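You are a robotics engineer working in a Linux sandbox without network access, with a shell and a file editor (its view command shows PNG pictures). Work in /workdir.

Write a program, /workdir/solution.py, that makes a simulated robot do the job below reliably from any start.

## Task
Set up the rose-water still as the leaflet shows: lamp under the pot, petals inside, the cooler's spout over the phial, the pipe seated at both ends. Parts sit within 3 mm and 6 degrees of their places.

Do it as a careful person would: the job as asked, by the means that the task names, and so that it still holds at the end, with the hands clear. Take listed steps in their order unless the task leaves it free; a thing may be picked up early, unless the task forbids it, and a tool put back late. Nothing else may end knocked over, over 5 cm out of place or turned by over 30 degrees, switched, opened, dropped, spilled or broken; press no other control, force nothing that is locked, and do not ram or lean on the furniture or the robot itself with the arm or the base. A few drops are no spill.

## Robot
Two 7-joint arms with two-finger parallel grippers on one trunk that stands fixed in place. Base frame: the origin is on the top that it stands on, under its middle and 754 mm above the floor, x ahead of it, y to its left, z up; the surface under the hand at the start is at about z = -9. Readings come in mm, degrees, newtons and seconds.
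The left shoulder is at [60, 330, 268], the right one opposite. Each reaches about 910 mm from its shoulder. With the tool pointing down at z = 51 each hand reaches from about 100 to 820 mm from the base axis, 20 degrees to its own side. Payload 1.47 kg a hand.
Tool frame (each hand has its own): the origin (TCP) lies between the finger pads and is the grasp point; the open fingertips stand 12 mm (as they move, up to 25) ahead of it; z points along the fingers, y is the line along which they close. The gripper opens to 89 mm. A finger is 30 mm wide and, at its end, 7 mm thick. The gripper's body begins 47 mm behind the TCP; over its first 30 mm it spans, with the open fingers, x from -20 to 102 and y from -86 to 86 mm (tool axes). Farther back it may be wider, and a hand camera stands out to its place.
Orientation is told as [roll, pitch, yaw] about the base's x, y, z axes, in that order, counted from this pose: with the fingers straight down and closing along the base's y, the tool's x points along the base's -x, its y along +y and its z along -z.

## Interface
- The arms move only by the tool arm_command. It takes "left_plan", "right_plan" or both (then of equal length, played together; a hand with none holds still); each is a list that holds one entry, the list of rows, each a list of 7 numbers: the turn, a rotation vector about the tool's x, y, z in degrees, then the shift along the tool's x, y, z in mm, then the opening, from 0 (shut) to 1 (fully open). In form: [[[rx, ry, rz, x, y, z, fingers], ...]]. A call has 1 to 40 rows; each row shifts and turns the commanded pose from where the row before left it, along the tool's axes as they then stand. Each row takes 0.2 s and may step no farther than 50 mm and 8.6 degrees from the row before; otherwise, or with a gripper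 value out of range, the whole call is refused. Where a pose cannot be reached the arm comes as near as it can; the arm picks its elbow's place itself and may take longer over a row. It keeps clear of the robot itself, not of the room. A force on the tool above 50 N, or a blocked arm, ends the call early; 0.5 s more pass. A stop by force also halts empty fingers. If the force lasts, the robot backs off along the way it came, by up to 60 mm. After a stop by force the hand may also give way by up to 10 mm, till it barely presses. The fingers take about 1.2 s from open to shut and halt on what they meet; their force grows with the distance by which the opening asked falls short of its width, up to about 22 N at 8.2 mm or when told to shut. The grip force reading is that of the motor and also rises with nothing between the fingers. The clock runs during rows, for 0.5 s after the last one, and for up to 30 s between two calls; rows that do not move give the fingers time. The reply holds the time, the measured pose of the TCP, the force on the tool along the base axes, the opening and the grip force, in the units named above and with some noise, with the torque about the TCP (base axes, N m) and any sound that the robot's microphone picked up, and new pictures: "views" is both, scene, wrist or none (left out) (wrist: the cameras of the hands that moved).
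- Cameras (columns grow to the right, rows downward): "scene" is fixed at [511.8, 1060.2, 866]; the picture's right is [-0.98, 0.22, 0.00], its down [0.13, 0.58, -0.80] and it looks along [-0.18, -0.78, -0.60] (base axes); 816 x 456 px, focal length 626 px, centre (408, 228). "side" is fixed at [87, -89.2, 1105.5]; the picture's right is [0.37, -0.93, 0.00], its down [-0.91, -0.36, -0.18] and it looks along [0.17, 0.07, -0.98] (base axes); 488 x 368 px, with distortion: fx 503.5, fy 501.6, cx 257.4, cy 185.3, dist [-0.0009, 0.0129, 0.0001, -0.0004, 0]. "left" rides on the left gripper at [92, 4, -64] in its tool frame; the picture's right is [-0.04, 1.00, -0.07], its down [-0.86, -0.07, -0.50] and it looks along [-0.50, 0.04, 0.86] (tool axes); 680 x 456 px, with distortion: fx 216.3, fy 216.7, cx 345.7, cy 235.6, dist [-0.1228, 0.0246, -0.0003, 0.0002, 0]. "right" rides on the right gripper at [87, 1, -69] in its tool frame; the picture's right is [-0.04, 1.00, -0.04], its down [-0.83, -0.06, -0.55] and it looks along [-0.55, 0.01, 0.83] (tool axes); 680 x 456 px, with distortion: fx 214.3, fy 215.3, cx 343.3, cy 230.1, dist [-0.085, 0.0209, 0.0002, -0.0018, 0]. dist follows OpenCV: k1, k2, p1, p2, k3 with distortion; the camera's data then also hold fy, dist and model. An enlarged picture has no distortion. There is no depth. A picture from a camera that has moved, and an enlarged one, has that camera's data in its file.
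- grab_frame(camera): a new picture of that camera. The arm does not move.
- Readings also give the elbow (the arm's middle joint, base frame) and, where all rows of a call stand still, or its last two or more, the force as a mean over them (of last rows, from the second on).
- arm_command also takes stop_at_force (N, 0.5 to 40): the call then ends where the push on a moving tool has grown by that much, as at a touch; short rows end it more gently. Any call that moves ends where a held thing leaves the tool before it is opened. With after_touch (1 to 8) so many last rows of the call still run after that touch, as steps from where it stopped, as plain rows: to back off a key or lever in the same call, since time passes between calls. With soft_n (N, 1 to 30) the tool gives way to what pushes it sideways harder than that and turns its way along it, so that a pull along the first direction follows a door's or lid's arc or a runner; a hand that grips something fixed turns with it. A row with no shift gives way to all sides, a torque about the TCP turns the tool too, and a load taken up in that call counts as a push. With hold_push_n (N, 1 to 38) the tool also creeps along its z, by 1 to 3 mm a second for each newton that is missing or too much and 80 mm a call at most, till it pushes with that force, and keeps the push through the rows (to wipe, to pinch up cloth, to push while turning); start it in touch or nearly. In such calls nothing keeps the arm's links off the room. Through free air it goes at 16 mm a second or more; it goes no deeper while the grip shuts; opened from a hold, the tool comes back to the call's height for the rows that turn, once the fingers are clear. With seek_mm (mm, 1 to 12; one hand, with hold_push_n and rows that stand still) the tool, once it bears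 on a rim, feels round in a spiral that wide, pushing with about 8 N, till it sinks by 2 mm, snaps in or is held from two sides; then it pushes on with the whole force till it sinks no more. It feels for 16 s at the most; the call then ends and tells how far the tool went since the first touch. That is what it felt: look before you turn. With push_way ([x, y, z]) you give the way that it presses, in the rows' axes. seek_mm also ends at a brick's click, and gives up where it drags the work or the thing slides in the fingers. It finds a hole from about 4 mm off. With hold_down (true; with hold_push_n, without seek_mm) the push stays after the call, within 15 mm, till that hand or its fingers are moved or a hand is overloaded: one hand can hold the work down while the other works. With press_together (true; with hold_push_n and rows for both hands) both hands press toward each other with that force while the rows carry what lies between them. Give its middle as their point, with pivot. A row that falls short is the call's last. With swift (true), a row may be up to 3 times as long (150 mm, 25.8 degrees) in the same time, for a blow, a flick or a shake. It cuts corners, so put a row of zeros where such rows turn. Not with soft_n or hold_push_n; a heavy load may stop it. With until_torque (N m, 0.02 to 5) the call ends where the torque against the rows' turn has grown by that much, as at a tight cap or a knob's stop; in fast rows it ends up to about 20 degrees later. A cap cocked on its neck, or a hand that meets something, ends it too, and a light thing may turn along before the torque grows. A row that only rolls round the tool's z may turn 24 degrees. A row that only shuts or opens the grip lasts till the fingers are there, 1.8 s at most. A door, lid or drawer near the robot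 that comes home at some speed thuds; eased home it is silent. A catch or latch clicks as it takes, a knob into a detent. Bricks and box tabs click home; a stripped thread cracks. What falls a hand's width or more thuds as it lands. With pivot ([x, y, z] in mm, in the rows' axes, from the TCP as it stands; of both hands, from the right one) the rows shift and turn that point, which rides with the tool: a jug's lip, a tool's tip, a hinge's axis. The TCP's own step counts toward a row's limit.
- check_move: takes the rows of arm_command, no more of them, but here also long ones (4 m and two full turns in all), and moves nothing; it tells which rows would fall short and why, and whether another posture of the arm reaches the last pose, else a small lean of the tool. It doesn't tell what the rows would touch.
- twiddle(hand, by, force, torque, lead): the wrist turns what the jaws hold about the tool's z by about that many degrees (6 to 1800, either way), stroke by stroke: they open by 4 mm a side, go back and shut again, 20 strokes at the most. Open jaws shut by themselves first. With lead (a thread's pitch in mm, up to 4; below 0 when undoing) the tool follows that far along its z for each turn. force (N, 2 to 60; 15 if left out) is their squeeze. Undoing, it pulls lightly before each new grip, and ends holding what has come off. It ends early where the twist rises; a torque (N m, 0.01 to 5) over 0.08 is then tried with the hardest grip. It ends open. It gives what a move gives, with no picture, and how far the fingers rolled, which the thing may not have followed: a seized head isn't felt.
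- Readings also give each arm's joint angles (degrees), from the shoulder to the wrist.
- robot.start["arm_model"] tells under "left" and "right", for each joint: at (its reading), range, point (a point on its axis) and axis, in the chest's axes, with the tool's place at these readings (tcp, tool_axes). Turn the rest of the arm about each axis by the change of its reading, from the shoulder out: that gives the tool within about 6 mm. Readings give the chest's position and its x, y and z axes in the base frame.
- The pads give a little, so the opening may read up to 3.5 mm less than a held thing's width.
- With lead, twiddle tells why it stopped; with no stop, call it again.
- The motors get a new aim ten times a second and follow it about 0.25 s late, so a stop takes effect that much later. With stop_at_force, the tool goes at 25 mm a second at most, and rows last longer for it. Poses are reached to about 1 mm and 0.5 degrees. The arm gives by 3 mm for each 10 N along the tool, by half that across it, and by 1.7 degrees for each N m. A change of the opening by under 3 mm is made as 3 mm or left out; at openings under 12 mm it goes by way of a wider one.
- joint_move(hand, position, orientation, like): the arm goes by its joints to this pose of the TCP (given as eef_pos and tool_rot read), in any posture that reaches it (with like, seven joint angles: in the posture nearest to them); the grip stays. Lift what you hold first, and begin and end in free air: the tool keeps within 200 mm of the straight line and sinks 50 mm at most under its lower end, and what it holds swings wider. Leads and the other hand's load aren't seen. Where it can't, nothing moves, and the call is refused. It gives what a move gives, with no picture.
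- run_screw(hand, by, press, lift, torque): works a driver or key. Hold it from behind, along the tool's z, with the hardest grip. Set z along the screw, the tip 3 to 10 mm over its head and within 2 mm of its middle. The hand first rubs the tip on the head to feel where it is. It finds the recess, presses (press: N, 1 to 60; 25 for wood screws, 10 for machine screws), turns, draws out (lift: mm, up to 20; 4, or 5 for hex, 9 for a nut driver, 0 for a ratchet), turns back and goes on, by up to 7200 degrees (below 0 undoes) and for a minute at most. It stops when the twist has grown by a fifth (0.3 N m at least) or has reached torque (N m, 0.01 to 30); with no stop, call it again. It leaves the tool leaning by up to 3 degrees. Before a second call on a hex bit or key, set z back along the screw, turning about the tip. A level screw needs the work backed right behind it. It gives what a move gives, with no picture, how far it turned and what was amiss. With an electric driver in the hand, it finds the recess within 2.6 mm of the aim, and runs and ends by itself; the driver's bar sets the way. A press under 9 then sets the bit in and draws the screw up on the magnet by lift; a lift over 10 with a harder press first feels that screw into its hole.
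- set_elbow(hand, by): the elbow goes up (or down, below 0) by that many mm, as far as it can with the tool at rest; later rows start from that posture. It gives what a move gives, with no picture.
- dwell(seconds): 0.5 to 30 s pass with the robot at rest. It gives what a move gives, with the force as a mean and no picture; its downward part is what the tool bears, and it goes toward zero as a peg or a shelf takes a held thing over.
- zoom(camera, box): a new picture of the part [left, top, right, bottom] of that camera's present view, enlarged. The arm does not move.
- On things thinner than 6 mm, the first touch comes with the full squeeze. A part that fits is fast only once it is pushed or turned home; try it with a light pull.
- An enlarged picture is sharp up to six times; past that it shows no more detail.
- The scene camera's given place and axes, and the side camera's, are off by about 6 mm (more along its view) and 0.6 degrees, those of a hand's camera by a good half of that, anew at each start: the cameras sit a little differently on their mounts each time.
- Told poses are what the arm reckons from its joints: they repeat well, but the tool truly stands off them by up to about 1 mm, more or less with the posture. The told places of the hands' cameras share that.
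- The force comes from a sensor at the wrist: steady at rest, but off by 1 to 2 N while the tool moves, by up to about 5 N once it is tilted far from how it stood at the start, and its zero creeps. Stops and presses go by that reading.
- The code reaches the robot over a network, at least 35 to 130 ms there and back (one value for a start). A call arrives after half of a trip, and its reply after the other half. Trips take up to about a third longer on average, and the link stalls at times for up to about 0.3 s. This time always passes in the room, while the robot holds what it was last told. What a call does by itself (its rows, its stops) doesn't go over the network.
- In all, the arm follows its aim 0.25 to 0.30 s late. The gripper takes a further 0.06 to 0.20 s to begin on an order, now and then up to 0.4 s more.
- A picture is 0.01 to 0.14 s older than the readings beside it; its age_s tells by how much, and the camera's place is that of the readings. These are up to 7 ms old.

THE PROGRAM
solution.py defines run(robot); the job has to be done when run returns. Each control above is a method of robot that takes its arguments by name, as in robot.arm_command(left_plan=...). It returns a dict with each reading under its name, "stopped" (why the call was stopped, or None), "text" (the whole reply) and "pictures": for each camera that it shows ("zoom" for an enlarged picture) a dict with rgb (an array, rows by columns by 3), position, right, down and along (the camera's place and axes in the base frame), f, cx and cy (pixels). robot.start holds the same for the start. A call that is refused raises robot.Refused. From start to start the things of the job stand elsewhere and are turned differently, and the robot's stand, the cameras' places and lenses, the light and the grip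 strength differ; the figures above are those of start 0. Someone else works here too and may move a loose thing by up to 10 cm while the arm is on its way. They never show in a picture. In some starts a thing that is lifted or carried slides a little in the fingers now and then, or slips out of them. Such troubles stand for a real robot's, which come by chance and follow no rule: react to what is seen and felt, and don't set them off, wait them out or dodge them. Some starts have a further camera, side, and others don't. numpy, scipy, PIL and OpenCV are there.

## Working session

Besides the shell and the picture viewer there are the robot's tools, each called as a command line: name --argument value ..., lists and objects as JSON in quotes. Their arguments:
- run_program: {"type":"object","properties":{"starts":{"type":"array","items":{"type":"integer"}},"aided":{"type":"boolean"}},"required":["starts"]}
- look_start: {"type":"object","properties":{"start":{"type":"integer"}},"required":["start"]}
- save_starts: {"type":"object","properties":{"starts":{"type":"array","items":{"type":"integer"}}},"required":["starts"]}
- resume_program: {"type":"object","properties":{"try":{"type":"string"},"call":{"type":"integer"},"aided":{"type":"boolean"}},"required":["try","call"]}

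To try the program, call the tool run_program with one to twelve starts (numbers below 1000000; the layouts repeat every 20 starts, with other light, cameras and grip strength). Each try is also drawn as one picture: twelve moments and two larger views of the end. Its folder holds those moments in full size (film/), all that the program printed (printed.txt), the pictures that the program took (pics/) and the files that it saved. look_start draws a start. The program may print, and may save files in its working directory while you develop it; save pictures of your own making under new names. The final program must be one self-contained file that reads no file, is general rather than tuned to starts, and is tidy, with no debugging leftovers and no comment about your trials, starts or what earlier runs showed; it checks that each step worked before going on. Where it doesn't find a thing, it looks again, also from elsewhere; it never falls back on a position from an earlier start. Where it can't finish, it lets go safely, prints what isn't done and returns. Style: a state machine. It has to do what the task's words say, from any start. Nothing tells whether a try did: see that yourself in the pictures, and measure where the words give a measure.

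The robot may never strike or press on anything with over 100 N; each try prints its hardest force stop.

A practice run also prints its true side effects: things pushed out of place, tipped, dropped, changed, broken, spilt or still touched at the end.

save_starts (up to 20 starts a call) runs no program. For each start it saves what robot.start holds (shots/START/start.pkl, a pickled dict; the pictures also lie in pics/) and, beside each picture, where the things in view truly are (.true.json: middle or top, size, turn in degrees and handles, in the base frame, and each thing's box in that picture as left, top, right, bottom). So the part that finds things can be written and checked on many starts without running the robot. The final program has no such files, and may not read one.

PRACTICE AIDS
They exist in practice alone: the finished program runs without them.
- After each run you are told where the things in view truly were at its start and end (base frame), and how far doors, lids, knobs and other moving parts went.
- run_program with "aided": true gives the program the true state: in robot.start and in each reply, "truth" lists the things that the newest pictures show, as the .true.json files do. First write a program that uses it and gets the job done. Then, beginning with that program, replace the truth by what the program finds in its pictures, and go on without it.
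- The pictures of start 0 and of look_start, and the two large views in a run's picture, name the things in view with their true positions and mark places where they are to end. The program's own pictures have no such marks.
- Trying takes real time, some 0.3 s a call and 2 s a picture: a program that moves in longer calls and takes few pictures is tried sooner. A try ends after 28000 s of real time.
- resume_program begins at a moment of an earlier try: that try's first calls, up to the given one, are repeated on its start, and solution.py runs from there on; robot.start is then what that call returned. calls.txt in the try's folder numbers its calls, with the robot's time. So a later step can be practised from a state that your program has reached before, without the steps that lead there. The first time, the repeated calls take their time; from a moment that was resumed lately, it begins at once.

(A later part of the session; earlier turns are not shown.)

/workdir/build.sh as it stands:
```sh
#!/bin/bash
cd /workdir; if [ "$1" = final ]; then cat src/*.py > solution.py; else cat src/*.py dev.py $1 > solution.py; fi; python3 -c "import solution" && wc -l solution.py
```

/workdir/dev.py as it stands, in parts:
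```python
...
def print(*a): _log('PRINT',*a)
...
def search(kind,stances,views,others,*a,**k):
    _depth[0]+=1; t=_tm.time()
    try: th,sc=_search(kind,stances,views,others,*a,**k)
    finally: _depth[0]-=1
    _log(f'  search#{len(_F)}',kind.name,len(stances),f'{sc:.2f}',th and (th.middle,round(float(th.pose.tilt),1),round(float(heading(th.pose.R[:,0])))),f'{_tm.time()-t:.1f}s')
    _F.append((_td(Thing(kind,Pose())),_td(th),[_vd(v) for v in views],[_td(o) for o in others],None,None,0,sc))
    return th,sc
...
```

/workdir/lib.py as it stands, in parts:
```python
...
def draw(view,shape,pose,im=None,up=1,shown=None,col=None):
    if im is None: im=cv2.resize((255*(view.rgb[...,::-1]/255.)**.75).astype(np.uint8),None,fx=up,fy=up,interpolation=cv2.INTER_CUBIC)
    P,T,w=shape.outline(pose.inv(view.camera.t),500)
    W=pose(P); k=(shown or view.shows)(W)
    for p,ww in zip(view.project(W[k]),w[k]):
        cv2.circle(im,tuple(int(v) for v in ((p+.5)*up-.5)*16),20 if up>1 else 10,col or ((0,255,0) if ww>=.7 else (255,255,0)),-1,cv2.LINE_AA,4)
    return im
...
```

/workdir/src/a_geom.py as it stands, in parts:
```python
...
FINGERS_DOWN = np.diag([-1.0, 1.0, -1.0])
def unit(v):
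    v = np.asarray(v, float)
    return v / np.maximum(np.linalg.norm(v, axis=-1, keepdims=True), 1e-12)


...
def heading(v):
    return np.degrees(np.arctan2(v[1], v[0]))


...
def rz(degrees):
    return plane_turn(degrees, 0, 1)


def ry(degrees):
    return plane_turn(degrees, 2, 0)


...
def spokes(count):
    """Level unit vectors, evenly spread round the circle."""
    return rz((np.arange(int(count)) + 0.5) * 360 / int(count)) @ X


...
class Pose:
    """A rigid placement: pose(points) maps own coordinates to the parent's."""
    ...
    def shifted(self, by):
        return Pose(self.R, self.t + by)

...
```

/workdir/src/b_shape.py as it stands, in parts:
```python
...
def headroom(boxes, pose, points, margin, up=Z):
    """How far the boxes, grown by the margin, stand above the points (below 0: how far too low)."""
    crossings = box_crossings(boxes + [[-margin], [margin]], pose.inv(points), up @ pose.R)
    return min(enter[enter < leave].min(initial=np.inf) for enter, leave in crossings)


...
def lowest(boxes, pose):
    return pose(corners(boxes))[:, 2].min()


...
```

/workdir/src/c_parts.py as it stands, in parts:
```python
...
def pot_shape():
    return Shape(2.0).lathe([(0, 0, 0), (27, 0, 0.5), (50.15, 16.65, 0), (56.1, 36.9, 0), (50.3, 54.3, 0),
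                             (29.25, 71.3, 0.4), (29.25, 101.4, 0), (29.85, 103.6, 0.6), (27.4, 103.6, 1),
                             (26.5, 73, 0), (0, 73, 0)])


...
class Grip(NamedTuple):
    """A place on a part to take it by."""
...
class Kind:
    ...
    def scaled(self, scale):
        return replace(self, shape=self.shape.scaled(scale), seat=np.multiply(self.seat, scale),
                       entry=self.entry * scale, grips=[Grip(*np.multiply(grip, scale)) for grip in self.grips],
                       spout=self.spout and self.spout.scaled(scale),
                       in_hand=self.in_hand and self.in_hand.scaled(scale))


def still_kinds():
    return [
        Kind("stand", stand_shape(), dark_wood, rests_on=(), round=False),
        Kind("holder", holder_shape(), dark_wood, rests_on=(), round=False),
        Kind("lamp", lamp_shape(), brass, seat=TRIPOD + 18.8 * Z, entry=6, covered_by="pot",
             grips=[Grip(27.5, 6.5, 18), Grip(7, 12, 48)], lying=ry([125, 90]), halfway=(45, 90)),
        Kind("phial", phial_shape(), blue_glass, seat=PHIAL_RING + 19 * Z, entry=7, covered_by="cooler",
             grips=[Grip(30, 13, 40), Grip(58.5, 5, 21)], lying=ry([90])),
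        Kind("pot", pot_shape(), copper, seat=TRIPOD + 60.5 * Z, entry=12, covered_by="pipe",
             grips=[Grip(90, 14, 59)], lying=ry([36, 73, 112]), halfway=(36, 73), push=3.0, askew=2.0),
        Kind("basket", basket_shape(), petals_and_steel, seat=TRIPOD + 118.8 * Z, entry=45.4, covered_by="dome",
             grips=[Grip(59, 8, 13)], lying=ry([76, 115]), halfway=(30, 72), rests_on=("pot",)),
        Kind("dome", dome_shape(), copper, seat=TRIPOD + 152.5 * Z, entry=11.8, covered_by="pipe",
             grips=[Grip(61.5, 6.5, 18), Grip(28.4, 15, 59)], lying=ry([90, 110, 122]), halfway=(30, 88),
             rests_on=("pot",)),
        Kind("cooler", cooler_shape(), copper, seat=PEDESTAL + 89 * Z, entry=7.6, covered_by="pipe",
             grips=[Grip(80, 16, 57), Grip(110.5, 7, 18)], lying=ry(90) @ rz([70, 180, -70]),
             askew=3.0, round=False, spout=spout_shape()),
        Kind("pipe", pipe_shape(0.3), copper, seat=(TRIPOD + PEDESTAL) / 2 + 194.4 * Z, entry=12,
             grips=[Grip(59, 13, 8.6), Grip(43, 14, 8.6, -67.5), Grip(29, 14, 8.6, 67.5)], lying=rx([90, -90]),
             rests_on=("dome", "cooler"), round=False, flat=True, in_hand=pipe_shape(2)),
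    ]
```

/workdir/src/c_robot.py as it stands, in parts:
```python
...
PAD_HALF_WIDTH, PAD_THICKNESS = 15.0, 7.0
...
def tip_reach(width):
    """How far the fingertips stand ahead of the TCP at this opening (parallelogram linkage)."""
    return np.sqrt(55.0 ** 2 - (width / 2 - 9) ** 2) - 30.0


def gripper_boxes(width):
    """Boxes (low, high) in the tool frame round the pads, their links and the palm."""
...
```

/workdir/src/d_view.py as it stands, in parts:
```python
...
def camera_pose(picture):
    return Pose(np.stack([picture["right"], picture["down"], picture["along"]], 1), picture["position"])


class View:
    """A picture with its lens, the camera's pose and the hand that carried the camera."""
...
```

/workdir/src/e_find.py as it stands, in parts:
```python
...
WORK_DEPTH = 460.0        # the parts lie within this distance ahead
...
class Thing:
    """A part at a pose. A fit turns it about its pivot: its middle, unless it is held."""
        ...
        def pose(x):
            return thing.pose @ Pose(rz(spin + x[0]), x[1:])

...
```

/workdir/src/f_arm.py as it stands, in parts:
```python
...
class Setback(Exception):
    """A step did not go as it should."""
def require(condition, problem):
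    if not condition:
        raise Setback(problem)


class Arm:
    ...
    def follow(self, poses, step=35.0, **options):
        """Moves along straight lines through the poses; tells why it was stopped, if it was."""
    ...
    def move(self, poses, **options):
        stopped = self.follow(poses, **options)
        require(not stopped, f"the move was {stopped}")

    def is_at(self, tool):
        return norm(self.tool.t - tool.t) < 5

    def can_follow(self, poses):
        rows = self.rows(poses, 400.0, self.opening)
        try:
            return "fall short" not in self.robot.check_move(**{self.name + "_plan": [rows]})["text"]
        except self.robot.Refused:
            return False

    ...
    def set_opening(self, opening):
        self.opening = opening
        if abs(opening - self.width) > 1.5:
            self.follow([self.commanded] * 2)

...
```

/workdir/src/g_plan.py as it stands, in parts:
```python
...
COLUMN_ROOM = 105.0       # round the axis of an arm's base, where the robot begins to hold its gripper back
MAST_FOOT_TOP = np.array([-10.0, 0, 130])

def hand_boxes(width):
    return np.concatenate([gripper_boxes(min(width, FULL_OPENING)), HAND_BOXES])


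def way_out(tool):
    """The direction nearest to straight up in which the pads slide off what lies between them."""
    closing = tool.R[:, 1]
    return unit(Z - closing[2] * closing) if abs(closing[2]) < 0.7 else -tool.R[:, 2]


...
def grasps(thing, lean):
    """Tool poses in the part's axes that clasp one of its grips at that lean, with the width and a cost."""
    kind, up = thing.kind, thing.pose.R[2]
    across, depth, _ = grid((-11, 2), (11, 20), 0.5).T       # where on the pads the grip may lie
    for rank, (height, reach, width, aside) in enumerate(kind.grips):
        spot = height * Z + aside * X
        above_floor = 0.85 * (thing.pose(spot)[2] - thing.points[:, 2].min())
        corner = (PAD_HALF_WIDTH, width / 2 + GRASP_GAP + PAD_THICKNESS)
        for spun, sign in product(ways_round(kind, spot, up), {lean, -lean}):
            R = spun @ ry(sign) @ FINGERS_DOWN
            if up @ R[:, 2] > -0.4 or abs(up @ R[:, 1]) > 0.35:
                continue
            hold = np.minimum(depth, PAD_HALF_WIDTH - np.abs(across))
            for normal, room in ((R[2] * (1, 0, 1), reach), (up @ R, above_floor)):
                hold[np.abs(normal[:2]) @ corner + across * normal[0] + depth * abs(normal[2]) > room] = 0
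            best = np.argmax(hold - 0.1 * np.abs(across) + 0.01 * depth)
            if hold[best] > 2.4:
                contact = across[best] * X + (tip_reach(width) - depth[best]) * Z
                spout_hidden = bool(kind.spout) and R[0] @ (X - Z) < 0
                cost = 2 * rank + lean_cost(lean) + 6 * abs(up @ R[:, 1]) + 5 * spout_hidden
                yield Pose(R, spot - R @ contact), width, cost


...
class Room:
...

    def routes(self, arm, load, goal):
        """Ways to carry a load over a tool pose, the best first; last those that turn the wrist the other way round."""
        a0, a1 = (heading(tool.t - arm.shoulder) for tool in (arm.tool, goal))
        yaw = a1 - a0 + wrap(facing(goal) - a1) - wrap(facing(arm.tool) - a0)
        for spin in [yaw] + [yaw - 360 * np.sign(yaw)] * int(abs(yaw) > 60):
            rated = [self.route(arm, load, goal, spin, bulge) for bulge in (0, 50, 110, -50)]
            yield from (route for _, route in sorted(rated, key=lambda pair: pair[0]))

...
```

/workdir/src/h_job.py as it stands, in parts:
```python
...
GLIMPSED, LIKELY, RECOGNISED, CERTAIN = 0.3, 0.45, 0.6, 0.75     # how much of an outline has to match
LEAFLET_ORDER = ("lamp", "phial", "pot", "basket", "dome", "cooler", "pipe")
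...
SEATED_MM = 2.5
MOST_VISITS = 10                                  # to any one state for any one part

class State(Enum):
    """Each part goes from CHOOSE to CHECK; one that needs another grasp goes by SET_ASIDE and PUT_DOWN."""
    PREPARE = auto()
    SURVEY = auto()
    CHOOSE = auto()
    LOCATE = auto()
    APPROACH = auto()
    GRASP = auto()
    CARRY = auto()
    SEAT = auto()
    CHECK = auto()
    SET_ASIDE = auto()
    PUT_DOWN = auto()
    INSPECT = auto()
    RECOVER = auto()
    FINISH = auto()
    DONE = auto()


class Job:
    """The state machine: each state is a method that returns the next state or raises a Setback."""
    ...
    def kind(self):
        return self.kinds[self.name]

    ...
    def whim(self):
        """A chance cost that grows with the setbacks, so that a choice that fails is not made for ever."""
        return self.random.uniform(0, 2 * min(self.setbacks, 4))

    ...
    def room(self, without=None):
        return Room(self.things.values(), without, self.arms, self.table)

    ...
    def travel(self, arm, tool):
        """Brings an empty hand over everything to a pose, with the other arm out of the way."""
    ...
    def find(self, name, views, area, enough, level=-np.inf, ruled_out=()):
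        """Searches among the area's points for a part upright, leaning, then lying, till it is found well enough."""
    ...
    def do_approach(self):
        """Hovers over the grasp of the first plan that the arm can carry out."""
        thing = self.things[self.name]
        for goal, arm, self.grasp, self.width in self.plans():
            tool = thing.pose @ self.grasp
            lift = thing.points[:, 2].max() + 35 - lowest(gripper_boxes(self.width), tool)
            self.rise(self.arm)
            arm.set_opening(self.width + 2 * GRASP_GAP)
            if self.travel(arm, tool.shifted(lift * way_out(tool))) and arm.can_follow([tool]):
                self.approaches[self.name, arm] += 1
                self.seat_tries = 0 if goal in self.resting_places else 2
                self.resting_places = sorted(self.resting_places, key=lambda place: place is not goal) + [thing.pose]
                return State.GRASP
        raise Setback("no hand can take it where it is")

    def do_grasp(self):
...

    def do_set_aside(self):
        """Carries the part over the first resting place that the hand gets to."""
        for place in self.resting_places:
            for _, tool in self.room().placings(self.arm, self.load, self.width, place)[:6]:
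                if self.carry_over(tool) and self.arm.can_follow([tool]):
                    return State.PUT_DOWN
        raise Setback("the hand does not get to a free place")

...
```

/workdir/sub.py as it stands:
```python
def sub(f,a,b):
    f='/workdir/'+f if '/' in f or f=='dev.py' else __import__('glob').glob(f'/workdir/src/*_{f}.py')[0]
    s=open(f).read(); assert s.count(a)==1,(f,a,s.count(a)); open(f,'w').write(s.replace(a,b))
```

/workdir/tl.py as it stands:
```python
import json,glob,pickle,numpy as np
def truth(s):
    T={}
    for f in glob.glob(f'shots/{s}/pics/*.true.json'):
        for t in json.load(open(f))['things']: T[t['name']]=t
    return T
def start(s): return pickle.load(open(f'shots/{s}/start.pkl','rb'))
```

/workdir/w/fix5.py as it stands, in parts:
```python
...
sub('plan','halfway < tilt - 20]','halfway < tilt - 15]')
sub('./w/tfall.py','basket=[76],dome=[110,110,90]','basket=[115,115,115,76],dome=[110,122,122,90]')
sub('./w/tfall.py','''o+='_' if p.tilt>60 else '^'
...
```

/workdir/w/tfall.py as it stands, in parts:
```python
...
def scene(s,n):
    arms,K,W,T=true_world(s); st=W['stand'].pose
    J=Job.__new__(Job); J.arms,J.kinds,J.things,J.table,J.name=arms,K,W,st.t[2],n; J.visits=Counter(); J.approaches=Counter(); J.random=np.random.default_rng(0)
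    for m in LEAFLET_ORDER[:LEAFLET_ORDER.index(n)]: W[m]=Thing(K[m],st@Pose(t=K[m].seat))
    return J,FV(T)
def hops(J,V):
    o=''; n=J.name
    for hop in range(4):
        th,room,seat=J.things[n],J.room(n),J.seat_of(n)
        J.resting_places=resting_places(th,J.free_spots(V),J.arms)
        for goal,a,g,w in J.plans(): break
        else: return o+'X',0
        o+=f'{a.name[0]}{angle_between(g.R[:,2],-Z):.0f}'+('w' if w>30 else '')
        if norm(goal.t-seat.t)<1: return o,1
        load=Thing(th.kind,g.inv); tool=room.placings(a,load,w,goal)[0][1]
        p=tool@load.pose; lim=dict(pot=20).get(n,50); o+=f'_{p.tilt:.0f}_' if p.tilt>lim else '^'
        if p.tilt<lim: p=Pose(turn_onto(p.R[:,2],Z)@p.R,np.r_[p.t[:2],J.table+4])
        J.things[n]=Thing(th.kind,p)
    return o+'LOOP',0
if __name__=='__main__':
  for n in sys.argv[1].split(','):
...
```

View /workdir/w/sheet.png

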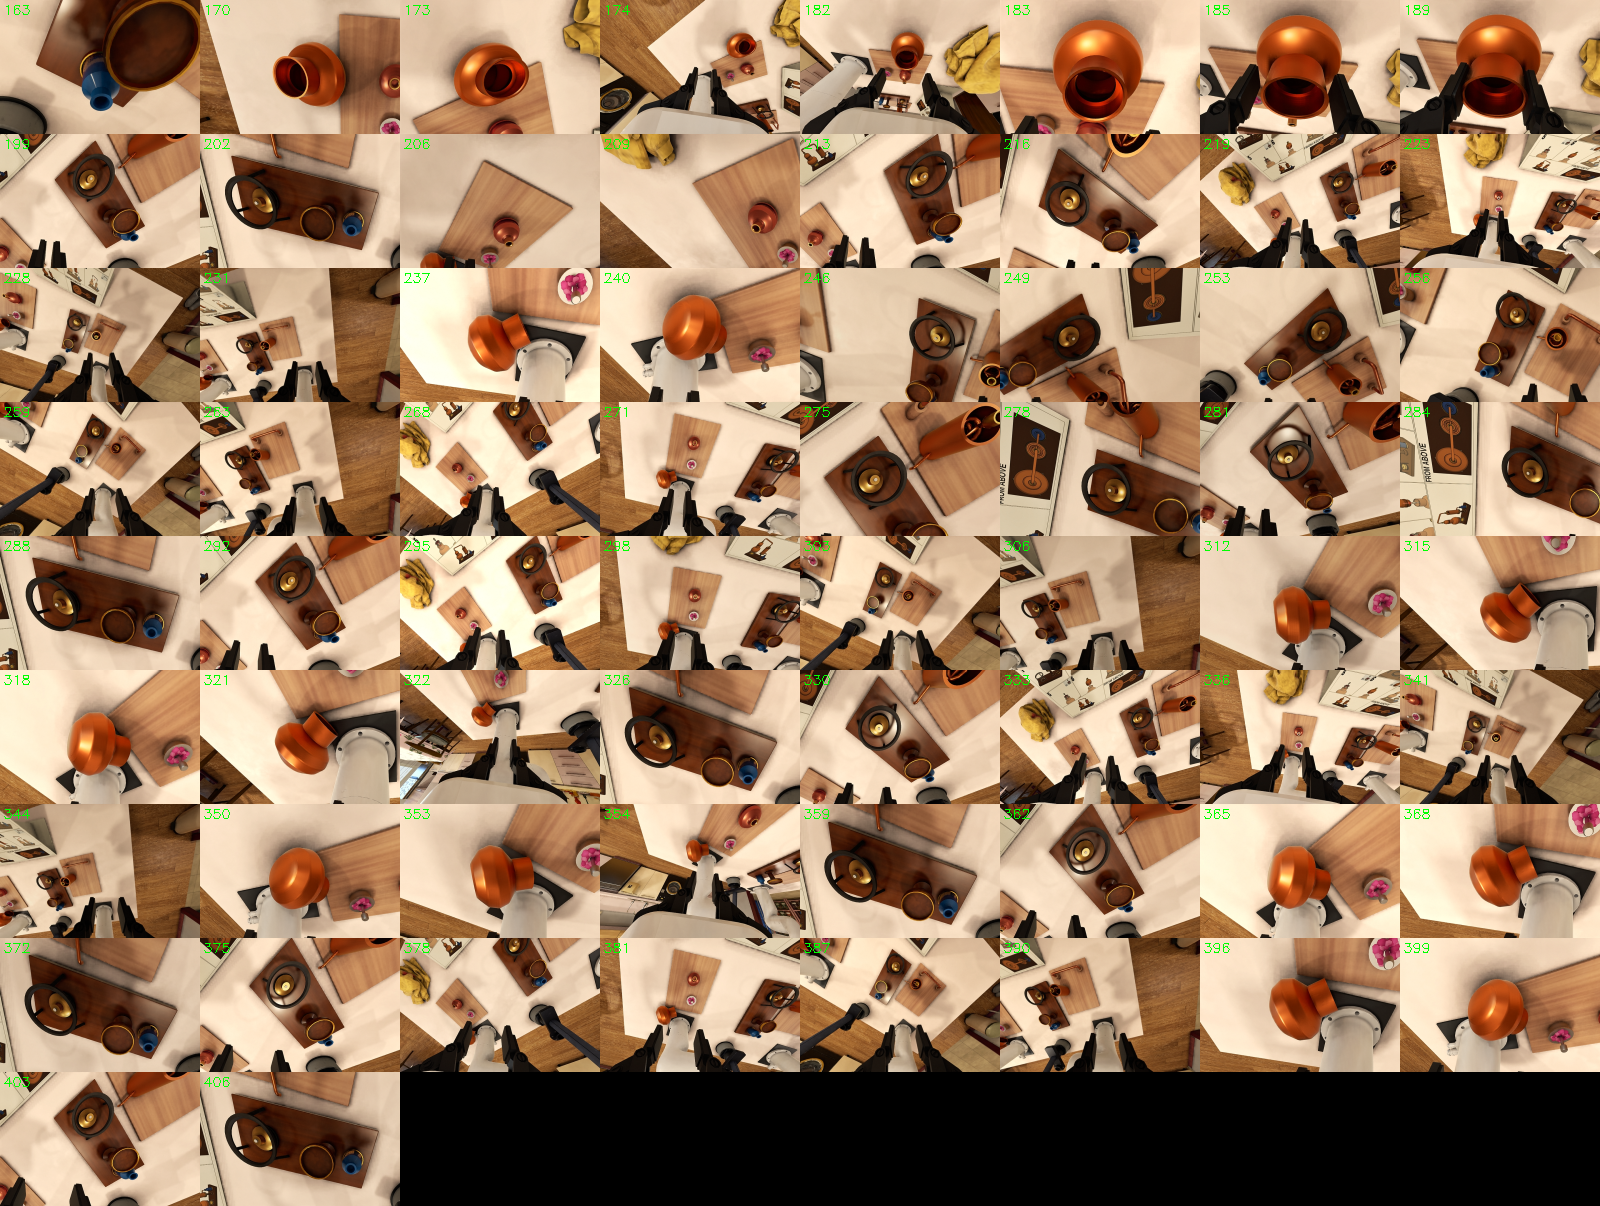

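```bash
cd /workdir && python3 - <<'E'
import cv2,numpy as np
ims=[cv2.resize(cv2.imread(f'runs/038_start871419/pics/{n}_zoom.png'),(560,376)) for n in (416,419,420)]
cv2.imwrite('w/a.png',np.hstack(ims))
E
```

```text
(no output)
```

View /workdir/w/a.png

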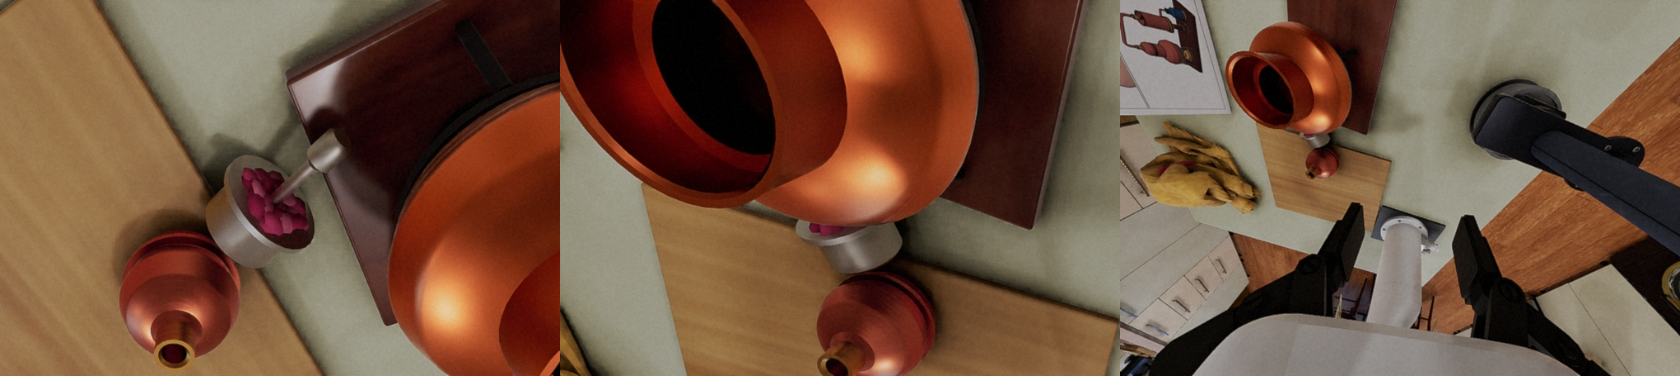

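```bash
cd /workdir && cat src/d_view.py && sed -n '/^def headroom/,/^$/p;/^def lowest/,/^$/p;/^def corners/,/^$/p;/^def spokes/,/^$/p;/^def grid/,/^$/p' src/a_geom.py src/b_shape.py && cat runs/038_start205542/pics/237_zoom.json; ls runs/038_start205542/pics | grep png | head -12; cat sub.py
```

```text
# ---------------------------------------------------------------- pictures and edge fitting

def camera_pose(picture):
    return Pose(np.stack([picture["right"], picture["down"], picture["along"]], 1), picture["position"])


class View:
    """A picture with its lens, the camera's pose and the hand that carried the camera."""

    def __init__(self, picture, camera, tool, width):
        self.rgb = np.ascontiguousarray(picture["rgb"], np.uint8)
        self.camera, self.tool, self.width, self.most_drift = camera, tool, width, 0.8
        self.focal = np.array([picture["f"], picture.get("fy", picture["f"])], float)
        self.centre = np.array([picture["cx"], picture["cy"]], float) - 0.5
        self.dist = picture.get("dist")
        self.size = np.array(self.rgb.shape[1::-1])
        tones = np.sqrt(cv2.GaussianBlur(self.rgb.astype(np.float32), (0, 0), 0.9) + 6)
        self.slopes = [cv2.Sobel(tones, cv2.CV_32F, *order, scale=1 / 8) for order in ((1, 0), (0, 1))]
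        self.grain = float(np.quantile(norm(self.slopes[0][::3, ::3]), 0.4))

    def relative_to(self, frame):
        """The same view with another frame for its world, in which its place is exact."""
        view = copy(self)
        view.camera, view.tool, view.most_drift = frame.inv @ self.camera, frame.inv @ self.tool, 0.0
        return view

    def pixels(self, local):
        """Pixel positions of points given in the camera's own axes."""
        p = local[..., :2] / np.maximum(local[..., 2:], 1.0)
        if self.dist is not None:
            k1, k2, p1, p2, k3 = self.dist
            r2 = dot(p, p)[..., None]
            p = p * (1 + r2 * (k1 + r2 * (k2 + r2 * k3)) + 2 * dot(p, (p2, p1))[..., None]) + r2 * (p2, p1)
        return p * self.focal + self.centre

    def project(self, points):
        return self.pixels(self.camera.inv(points))

    def frames(self, points):
        p = self.project(points)
        return ((p > 2) & (p < self.size - 3)).all(-1) & (self.camera.inv(points)[..., 2] > 20)

    def shows(self, points):
        """Which points lie in the picture and are not behind the hand's own gripper."""
        back = self.tool.inv
        blinds = gripper_boxes(self.width) + [[-0.7], [0.7]]
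        return self.frames(points) & ~behind_boxes(blinds, back(points), back(self.camera.t))

    def edge_strength(self, across, along):
        """0 to 1: how clearly colour slopes across and along a direction make an edge."""
        excess = np.maximum(across - 1.5 * along - 1.2 * self.grain, 0)
        return excess / (excess + 0.05 + self.grain)

    @cached_property
    def colours(self):
        """Redness, yellowness and lightness of each pixel."""
        smooth = cv2.GaussianBlur(self.rgb.astype(np.float32), (0, 0), 1.2)
        red, green, blue = cv2.split(np.log(smooth + 12))
        return red - green, green - blue, smooth.max(-1)

    @cached_property
    def edge_maps(self):
        """Edge strength for each of eight directions of the edge's normal."""
        gx, gy = self.slopes
        across = [norm(gx * np.float32(x) + gy * np.float32(y)) for x, y, _ in rz(np.arange(8) * 22.5) @ X]
        return [self.edge_strength(across[k], across[k - 4]) for k in range(8)]

    def lookup(self, points):
        """Row and column of the pixel that shows each point."""
        p = np.clip(self.project(points).round(), 0, self.size - 1).astype(int)
        return p[..., 1], p[..., 0]

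    def edges_near(self, pixels, normals, reach, most=10):
        """The clearest edges that cross each normal: their offsets in pixels and strengths."""
        offsets = np.arange(-reach, reach + 1)
        probes = (pixels[:, None] + offsets[:, None] * normals[:, None]).astype(np.float32)
        gx, gy = (cv2.remap(s, probes, None, cv2.INTER_LINEAR) for s in self.slopes)
        nx, ny = normals.T.astype(np.float32)[..., None, None]
        across, along = norm(gx * nx + gy * ny), norm(gy * nx - gx * ny)
        before, here, after = across[:, :-2], across[:, 1:-1], across[:, 2:]
        strength = self.edge_strength(here, along[:, 1:-1]) * ((here > before) & (here >= after))
        peak = offsets[1:-1] + np.clip((after - before) / np.maximum(4 * here - 2 * before - 2 * after, 1e-6), -1, 1)
        best = np.argsort(-strength, axis=1)[:, :most]
        return np.take_along_axis(peak, best, 1), np.take_along_axis(strength, best, 1)


class Sighting:
    """A shape in a view. place(x) gives its pose in the camera's axes and its scale for unknowns x."""

    def __init__(self, view, shape, place, shown, most=360):
        self.view, self.shape, self.place, self.shown, self.most = view, shape, place, shown, most

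    def measure(self, x, spread, reach):
        """How each outline point moves with x, and which edges lie near it, all in mm."""
        pose, scale = self.place(x * spread)
        points, tangents, weights = self.shape.outline(pose.inv.t / scale, self.most)
        keep = self.shown(self.view.camera(pose(points * scale)))
        points, tangents, weights = points[keep], tangents[keep], weights[keep]
        if len(points) < 4:
            return None
        local = pose(points * scale)
        pixels = self.view.pixels(local)
        normals = unit(self.view.pixels(pose((points + 0.2 * tangents) * scale)) - pixels)[:, ::-1] * (1, -1)
        mm = np.median(local[:, 2]) / self.view.focal[0]
        slopes = []
        for step in np.eye(len(x)) * 0.02:
            moved, moved_scale = self.place((x + step) * spread)
            slopes.append(dot(self.view.pixels(moved(points * moved_scale)) - pixels, normals) * mm / 0.02)
        offsets, strengths = self.view.edges_near(pixels, normals, int(np.clip(reach / mm, 6, 110)))
        return np.array(slopes).T, offsets * mm, strengths, weights, np.full(len(points), mm)


def fit(sightings, spread, reach, starts=48):
    """Unknowns x (each about 0 +- spread) that lay the outlines on edges, and the share that match."""
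    spread = np.array(spread, float)
    x, quality = np.zeros(len(spread)), 0.0
    random = np.random.default_rng(0)
    for reach, count in ((reach, starts), (min(reach, 3.0), starts // 3), (1.5, 1)):
        found = [m for m in (s.measure(x, spread, reach) for s in sightings) if m]
        if not found:
            return x * spread, 0.0
        slopes, offsets, strengths, weights, mm = (np.concatenate(c).astype(np.float32) for c in zip(*found))
        scatter = np.linalg.inv(np.eye(len(x)) + slopes.T @ slopes / len(slopes) * len(x) / (0.5 * reach) ** 2)
        steps = random.standard_normal((max(count, 1), len(x))) @ np.linalg.cholesky(scatter).T
        steps[0] = 0
        for blur in np.geomspace(max(reach / 5, 0.35), 0.2, 9):
            width = np.maximum(blur, 0.9 * mm).astype(np.float32)
            gaps = offsets - (steps.astype(np.float32) @ slopes.T)[..., None]
            support = strengths * np.exp(np.maximum(-0.5 * (gaps / width[:, None]) ** 2, -30))
            target = offsets[np.arange(len(offsets)), support.argmax(-1)]
            support = support.max(-1)
            merit = 0.15 * support @ weights - 0.5 * dot(x + steps, x + steps)
            pull = 0.15 * support * weights / width ** 2
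            normal = (pull[:, None] * slopes.T) @ slopes + np.eye(len(x))
            steps = np.linalg.solve(normal, ((pull * target) @ slopes - x)[..., None])[..., 0]
        best = merit.argmax()
        x = x + steps[best]
        close = (np.abs(gaps[best]) < np.maximum(0.5, 1.1 * mm)[:, None]) & (strengths > 0.2)
        quality = float(close.any(-1) @ weights / max(weights.sum(), 25.0))
    return x * spread, quality
def spokes(count):
    """Level unit vectors, evenly spread round the circle."""
    return rz((np.arange(int(count)) + 0.5) * 360 / int(count)) @ X

def grid(low, high, step):
    """Points at z = 0 that cover a rectangle."""
    xs, ys = (np.linspace(low[k], high[k], int((high[k] - low[k]) / step) + 1) for k in (0, 1))
    return (xs[:, None, None] * X + ys[:, None] * Y).reshape(-1, 3)

def headroom(boxes, pose, points, margin, up=Z):
    """How far the boxes, grown by the margin, stand above the points (below 0: how far too low)."""
    crossings = box_crossings(boxes + [[-margin], [margin]], pose.inv(points), up @ pose.R)
    return min(enter[enter < leave].min(initial=np.inf) for enter, leave in crossings)

def corners(boxes):
    return np.where(OCTANTS[:, None], boxes[:, 0], boxes[:, 1]).reshape(-1, 3)

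def lowest(boxes, pose):
    return pose(corners(boxes))[:, 2].min()

{"position": [322.5, 362.3, 281.4], "right": [0.1413, -0.9834, -0.1146], "down": [-0.5888, -0.1765, 0.7887], "along": [-0.7959, -0.044, -0.6039], "f": 552.7, "cx": 452.0, "cy": 410.9, "age_s": 0.044}000_left.png
000_right.png
000_scene.png
000_side.png
010_zoom.png
015_zoom.png
019_zoom.png
027_zoom.png
032_zoom.png
036_zoom.png
040_zoom.png
043_zoom.png
def sub(f,a,b):
    f='/workdir/'+f if '/' in f or f=='dev.py' else __import__('glob').glob(f'/workdir/src/*_{f}.py')[0]
    s=open(f).read(); assert s.count(a)==1,(f,a,s.count(a)); open(f,'w').write(s.replace(a,b))
```

```bash
cd /workdir && cat > w/rv.py <<'E'
import sys; sys.path.insert(0,'.'); sys.path.insert(0,'w')
from tfall import *
def pic(run,n,k='zoom'):
    d=json.load(open(f'runs/{run}/pics/{n:03d}_{k}.json')); d['rgb']=cv2.imread(f'runs/{run}/pics/{n:03d}_{k}.png')[...,::-1]; return d
def left_views(run,arm,ns,width=89):
    told=arm.told_mount
    cal=sorted(int(os.path.basename(f)[:3]) for f in glob.glob(f'runs/{run}/pics/*_zoom.png'))[:3]
    def V(n,m,w):
        p=pic(run,n); tool=camera_pose(p)@told.inv; return View(p,tool@m,tool,w)
    return [V(n,told,width) for n in ns]
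if __name__=='__main__':
  for run,lay,n,c,pairs in (('038_start205542',2,'pot',(126,422,41),[(237,240),(312,315),(318,321),(350,353),(365,368),(396,399)]),('038_start871419',19,'basket',(305,117,19),[(416,419)])):
    J,_=scene(lay,n); ims=[]
    for pr in pairs:
      for V in left_views(run,J.arms[0],pr):
        th,sc=J.find(n,[V],np.array(c)+30*spokes(8),CERTAIN)
        print(pr,f'{sc:.2f}',th and (th.middle,round(th.pose.tilt),round(heading(th.pose.R[:,2]))))
        if th: ims.append(cv2.resize(draw(V,th.kind.shape,th.pose),(450,302)))
    if n=='pot':
        while len(ims)%4: ims.append(ims[0]*0)
        cv2.imwrite('w/a.png',np.vstack([np.hstack(ims[i:i+4]) for i in range(0,len(ims),4)]))
E
OMP_NUM_THREADS=1 timeout 500 python3 w/rv.py
```

```text
(237, 240) 0.65 (array([125.36, 422.31,  47.44]), 112, -60)
(237, 240) 0.72 (array([122.76, 421.99,  43.02]), 110, -59)
(312, 315) 0.73 (array([125.06, 423.29,  46.38]), 110, -59)
(312, 315) 0.81 (array([124.2 , 420.94,  43.21]), 110, -60)
(318, 321) 0.65 (array([123.21, 422.58,  44.2 ]), 111, -60)
(318, 321) 0.82 (array([124.42, 420.76,  43.12]), 110, -60)
(350, 353) 0.69 (array([122.6 , 422.03,  43.14]), 111, -61)
(350, 353) 0.81 (array([125.37, 423.35,  47.23]), 112, -62)
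(365, 368) 0.61 (array([124.08, 425.18,  47.84]), 110, -61)
(365, 368) 0.63 (array([125.54, 421.91,  47.77]), 112, -61)
(396, 399) 0.65 (array([125.86, 421.86,  47.81]), 112, -61)
(396, 399) 0.76 (array([122.85, 422.06,  42.79]), 111, -61)
(416, 419) 0.83 (array([300.15, 121.74,  17.32]), 76, -65)
(416, 419) 0.21 (array([292.53, 137.94,  22.68]), 115, 35)
```

View /workdir/w/a.png

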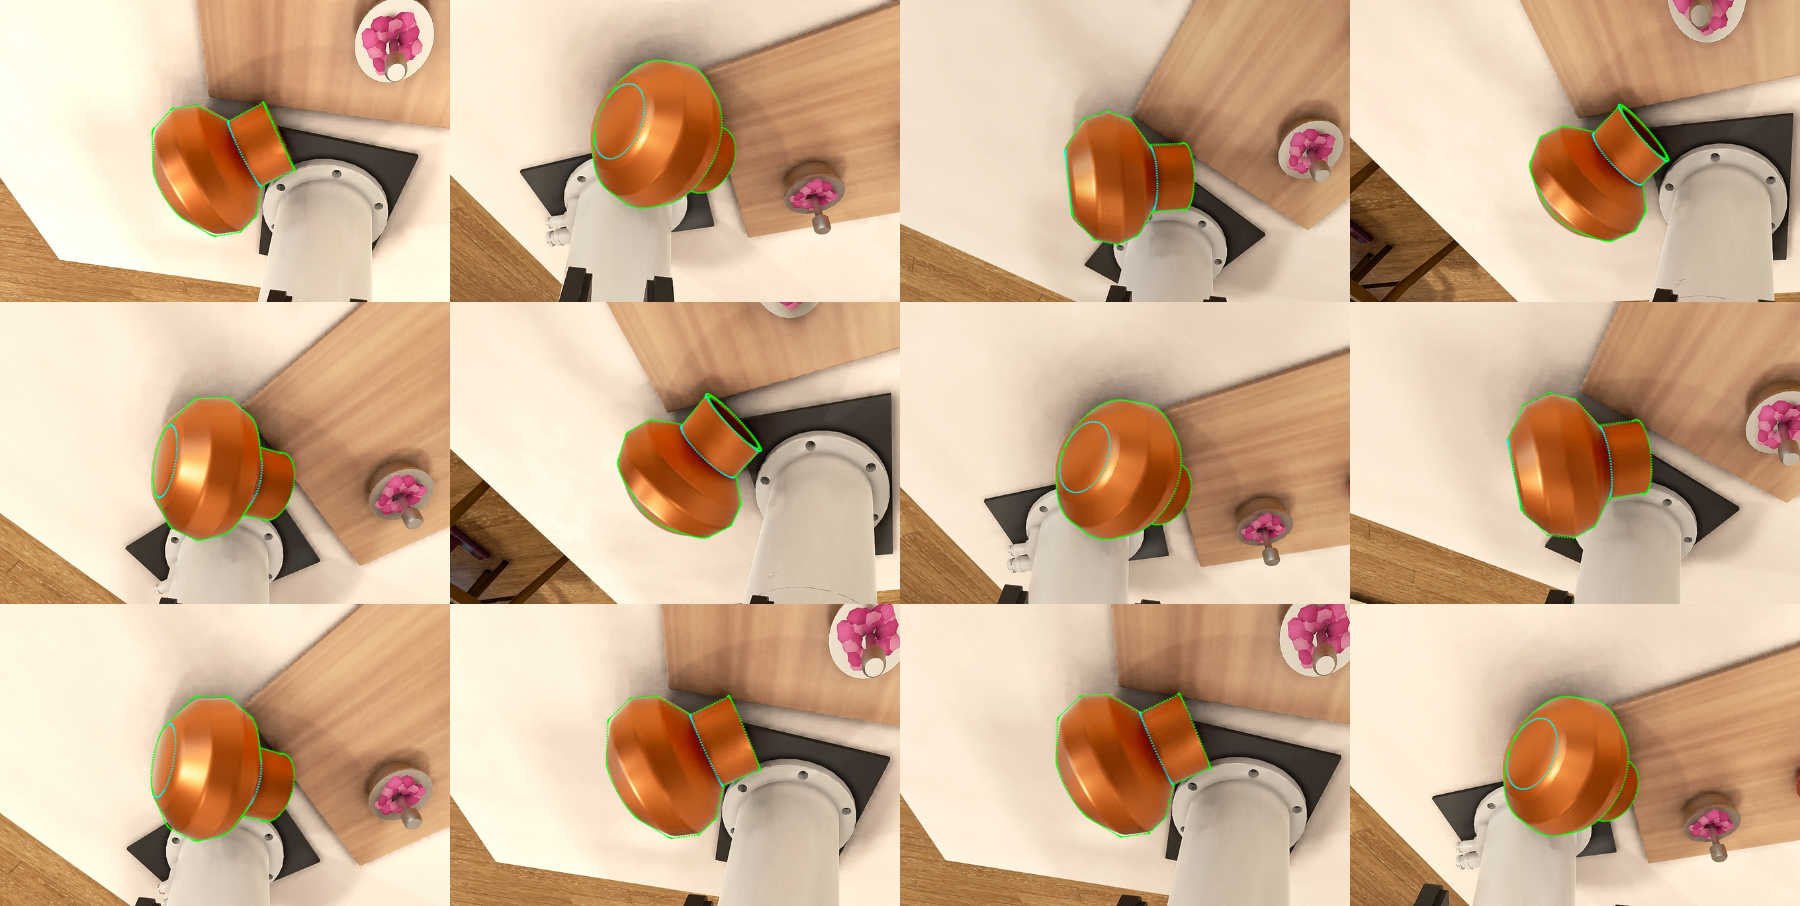

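```bash
cd /workdir && cp -r src w/src_v2 && cat > w/fix6.py <<'E'
import sys; sys.path.insert(0,'/workdir')
from sub import sub
sub('parts','(0, 0, 0), (27, 0, 0.5), (50.15','(0, 0, 0), (27, 0, 0.1), (50.15')
sub('parts','''             grips=[Grip(59, 8, 13)], lying=ry([76, 115]), halfway=(30, 72), rests_on=("pot",)),''',
'''             grips=[Grip(59, 8, 13), Grip(23.2, 23, 50.2)], lying=ry([76, 115]), halfway=(30, 72), rests_on=("pot",)),''')
sub('plan','abs(up @ R[:, 1]) > 0.35','abs(up @ R[:, 1]) > 0.55')
sub('plan','''MAST_FOOT_TOP =''','''PUSH_STROKE = 75.0
MAST_FOOT_TOP =''')
sub('plan','''    def routes(self, arm, load, goal):''','''    def pushes(self, thing):
        """Costs, arms, and first and last tool poses of strokes by which shut fingers push a thing into the open."""
        obstacles, found = cKDTree(self.points[:, :2]), []
        inward = unit(0.75 * WORK_DEPTH * X - thing.middle * (1, 0.5, 0))

        def hemmed_in(way):
            passed = thing.points[::10, None] + np.linspace(0.25, 0.75, 3)[:, None] * PUSH_STROKE * way
            return 40 * np.exp(-obstacles.query(passed[..., :2])[0] / 25).mean() - 3 * way @ inward

        for way in (way for way in spokes(16) if hemmed_in(way) < hemmed_in(0 * X)):
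            tip = thing.middle - 10 * Z + (((thing.points - thing.middle) @ way).min() - PAD_HALF_WIDTH - 3) * way
            for arm, side, lean, spin in product(self.arms, range(90, 271, 45), (10, 30, 50), range(0, 360, 90)):
                R = rz(heading(way) + side) @ ry(lean) @ rz(spin) @ FINGERS_DOWN
                stroke = [Pose(R, tip + share * PUSH_STROKE * way - tip_reach(0) * R[:, 2]) for share in (0, 0.5, 1)]
                if headroom(hand_boxes(0), stroke[0], thing.points, 2, way_out(stroke[0])) >= 0:
                    cost = hemmed_in(way) + max(self.cost(arm, tool, 0) for tool in stroke)
                    found += [(cost, arm, stroke[0], stroke[-1])] * int(cost < np.inf)
        return found

    def routes(self, arm, load, goal):''')
sub('job','MOST_VISITS = 10 ','MOST_VISITS = 16 ')
sub('job','''    """Each part goes from CHOOSE to CHECK; one that needs another grasp goes by SET_ASIDE and PUT_DOWN."""''',
'''    """Each part goes from CHOOSE to CHECK; one that lies awkwardly goes by PUSH_FREE or by SET_ASIDE and PUT_DOWN."""''')
sub('job','''    SET_ASIDE = auto()''','''    PUSH_FREE = auto()
    SET_ASIDE = auto()''')
sub('job','''        raise Setback("no hand can take it where it is")
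''','''        require(thing.points[:, 2].min() < self.table + 25, "no hand can take it where it is")
        return State.PUSH_FREE
''')
sub('job','''    def do_set_aside(self):''','''    def do_push_free(self):
        """Eases a part that no hand can clasp out of its corner with the shut fingers."""
        thing = self.things[self.name]
        pushes = sorted(self.room(self.name).pushes(thing), key=lambda push: push[0] + self.whim())
        for _, arm, start, end in pushes[:15]:
            lift = thing.points[:, 2].max() + 35 - lowest(gripper_boxes(0), start)
            if self.travel(arm, start.shifted(lift * way_out(start))) and arm.can_follow([start, end]):
                arm.set_opening(0)
                arm.move([start], step=5, stop_at_force=5)
                require(arm.is_at(start), "the hand does not get to it")
                arm.follow([end], step=2, stop_at_force=6)
                self.things[self.name] = Thing(self.kind, thing.pose.shifted(0.8 * (arm.tool.t - start.t)))
                arm.move([arm.tool.shifted((start.t - arm.tool.t) / 3)], step=5)
                return State.LOCATE
        raise Setback("no hand can take it or push it where it is")

    def do_set_aside(self):''')
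sub('./w/tfall.py','''        else: return o+'X',0
''','''        else:
            P=sorted(room.pushes(th),key=lambda p:p[0])
            if not P: return o+'X',0
            c,a,s0,s1=P[0]; o+=f'[P{a.name[0]}{heading(s1.t-s0.t):.0f}c{c:.0f}]'; J.things[n]=Thing(th.kind,th.pose.shifted(.8*(s1.t-s0.t))); continue
''')
sub('./w/tfall.py','range(4)','range(6)')
E
python3 w/fix6.py && ./build.sh && cat > w/t38.py <<'E'
import sys; sys.path.insert(0,'.'); sys.path.insert(0,'w')
from tfall import *
for lay,n,c,tilt,hd in ((2,'pot',(125,422,44),111,-60),(19,'basket',(304,118,19),76,-65),(3,'basket',(257,427,20),115,172),(14,'basket',(218,303,25),115,57),(15,'basket',(188,238,16),115,-111)):
    J,V=scene(lay,n); R=rz(hd)@ry(tilt); th=Thing(J.kind,Pose(R)); J.things[n]=th=Thing(J.kind,Pose(R,c-th.middle))
    t=time.time(); P=sorted(J.room(n).pushes(th),key=lambda p:p[0]); print(lay,n,len(P),f'{time.time()-t:.0f}s')
    for c,a,s0,s1 in P[:4]: print(f'   {c:.1f}',a.name,round(heading(s1.t-s0.t)),s0.t,s0.R[:,2],s0.R[:,1])
    t=time.time(); print('  ',hops(J,V),f'{time.time()-t:.0f}s',flush=True)
E
OMP_NUM_THREADS=1 timeout 570 python3 w/t38.py
```

```text
1947 solution.py
2 pot 43 3s
   2.7 left -11 [ 59.06 454.06  49.59] [-0.15 -0.75 -0.64] [-0.13 -0.63  0.77]
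   2.8 left -11 [ 59.06 454.06  49.59] [-0.15 -0.75 -0.64] [ 0.13  0.63 -0.77]
   3.1 left -34 [ 77.93 475.8   49.59] [-0.43 -0.64 -0.64] [ 0.36  0.53 -0.77]
   3.2 left -34 [ 77.93 475.8   49.59] [-0.43 -0.64 -0.64] [-0.36 -0.53  0.77]
   ('[Pl-11c3]l90w', 1) 27s
19 basket 0 12s
   ('l90w_76_l75', 1) 134s
3 basket 114 1s
   0.2 left -124 [281.02 478.39  31.01] [ 0.1  -0.49 -0.87] [0.98 0.2  0.  ]
   0.3 left -124 [293.71 481.94  25.59] [-0.43 -0.64 -0.64] [-0.36 -0.53  0.77]
   0.4 left -124 [290.13 476.58  31.01] [-0.28 -0.42 -0.87] [ 0.83 -0.56  0.  ]
   0.4 left -124 [301.61 470.12  25.59] [-0.75 -0.15 -0.64] [ 0.63  0.13 -0.77]
   ('l60w^l0', 1) 63s
14 basket 0 3s
   ('l90w_72_l45', 1) 121s
```

```bash
cd /workdir && cat > w/mkres.py <<'E'
import sys; sys.path.insert(0,'.')
from tl import truth
T=truth(int(sys.argv[1])); s=max(T['still stand']['size'])/300; z=T['still stand']['centre'][2]-48*s
open('res.py','w').write(f'''

# ======== practice only: resume with the first parts already seated
_init=Job.__init__
def _in(s,r):
    _init(s,r); s.placed=set(LEAFLET_ORDER[:{sys.argv[2]}]); s.table={z}
    s.kinds={{n:k.scaled({s/.95*.997}) for n,k in s.kinds.items()}}
Job.__init__=_in
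''')
E
python3 w/mkres.py 2 2 && ./build.sh res.py; tail -2 runs/038_start205542/calls.txt; sed -n 170,174p runs/038_start205542/calls.txt
```

```text
1955 solution.py
369 692.8 s joint_move
370 693.9 s dwell
170 279.2 s arm_command
171 280.6 s arm_command
172 282.9 s joint_move
173 284.0 s dwell
174 284.1 s zoom
```

resume_program --try "038_start205542" --call 173 --aided true

```text
start 205542: the program ran to its end; ended at 1848 s after 976 calls; force stops 0; side effects: none; picture: runs/039_start205542/film.png
truly, at the start (base frame, mm): still stand middle [278.0, -35.0, 41.0], turned -174.0 degrees; spirit lamp middle [183.0, 429.0, 22.0], turned 109.0 degrees; blue phial middle [226.0, -277.0, 34.0], turned 113.0 degrees; copper still pot middle [308.0, 490.0, 49.0], turned 12.0 degrees; petal basket middle [234.0, 340.0, 35.0], turned 40.0 degrees; onion dome middle [322.0, 352.0, 36.0], turned -110.0 degrees; coil cooler middle [347.0, -149.0, 59.0], turned 106.0 degrees; swan-neck pipe middle [429.0, -221.0, 37.0], turned -87.0 degrees; still leaflet middle [583.0, 85.0, 119.0], turned -89.0 degrees; pipe board middle [345.0, -226.0, 13.0], turned -87.0 degrees; pot board middle [291.0, 351.0, 0.0], turned -86.0 degrees; small yellow t-shirt middle [548.0, 465.0, 28.0], its own corners (two of the hem, then the upper outer ends) [[626.0, 475.0, -2.0], [555.0, 462.0, -2.0], [491.0, 560.0, -3.0], [608.0, 392.0, -3.0]], the middle of its top edge [462.0, 481.0, 1.0], 20% lying open
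truly, at the end (base frame, mm): still stand middle [278.0, -35.0, 41.0], turned -174.0 degrees; spirit lamp middle [358.0, -28.0, 32.0], turned -5.0 degrees; blue phial middle [173.0, -46.0, 44.0], turned 134.0 degrees; copper still pot middle [181.0, 362.0, 40.0], turned 118.0 degrees; petal basket middle [274.0, 305.0, 35.0], turned 31.0 degrees; onion dome middle [365.0, 327.0, 36.0], turned -107.0 degrees; coil cooler middle [347.0, -149.0, 59.0], turned 106.0 degrees; swan-neck pipe middle [429.0, -221.0, 37.0], turned -87.0 degrees
```

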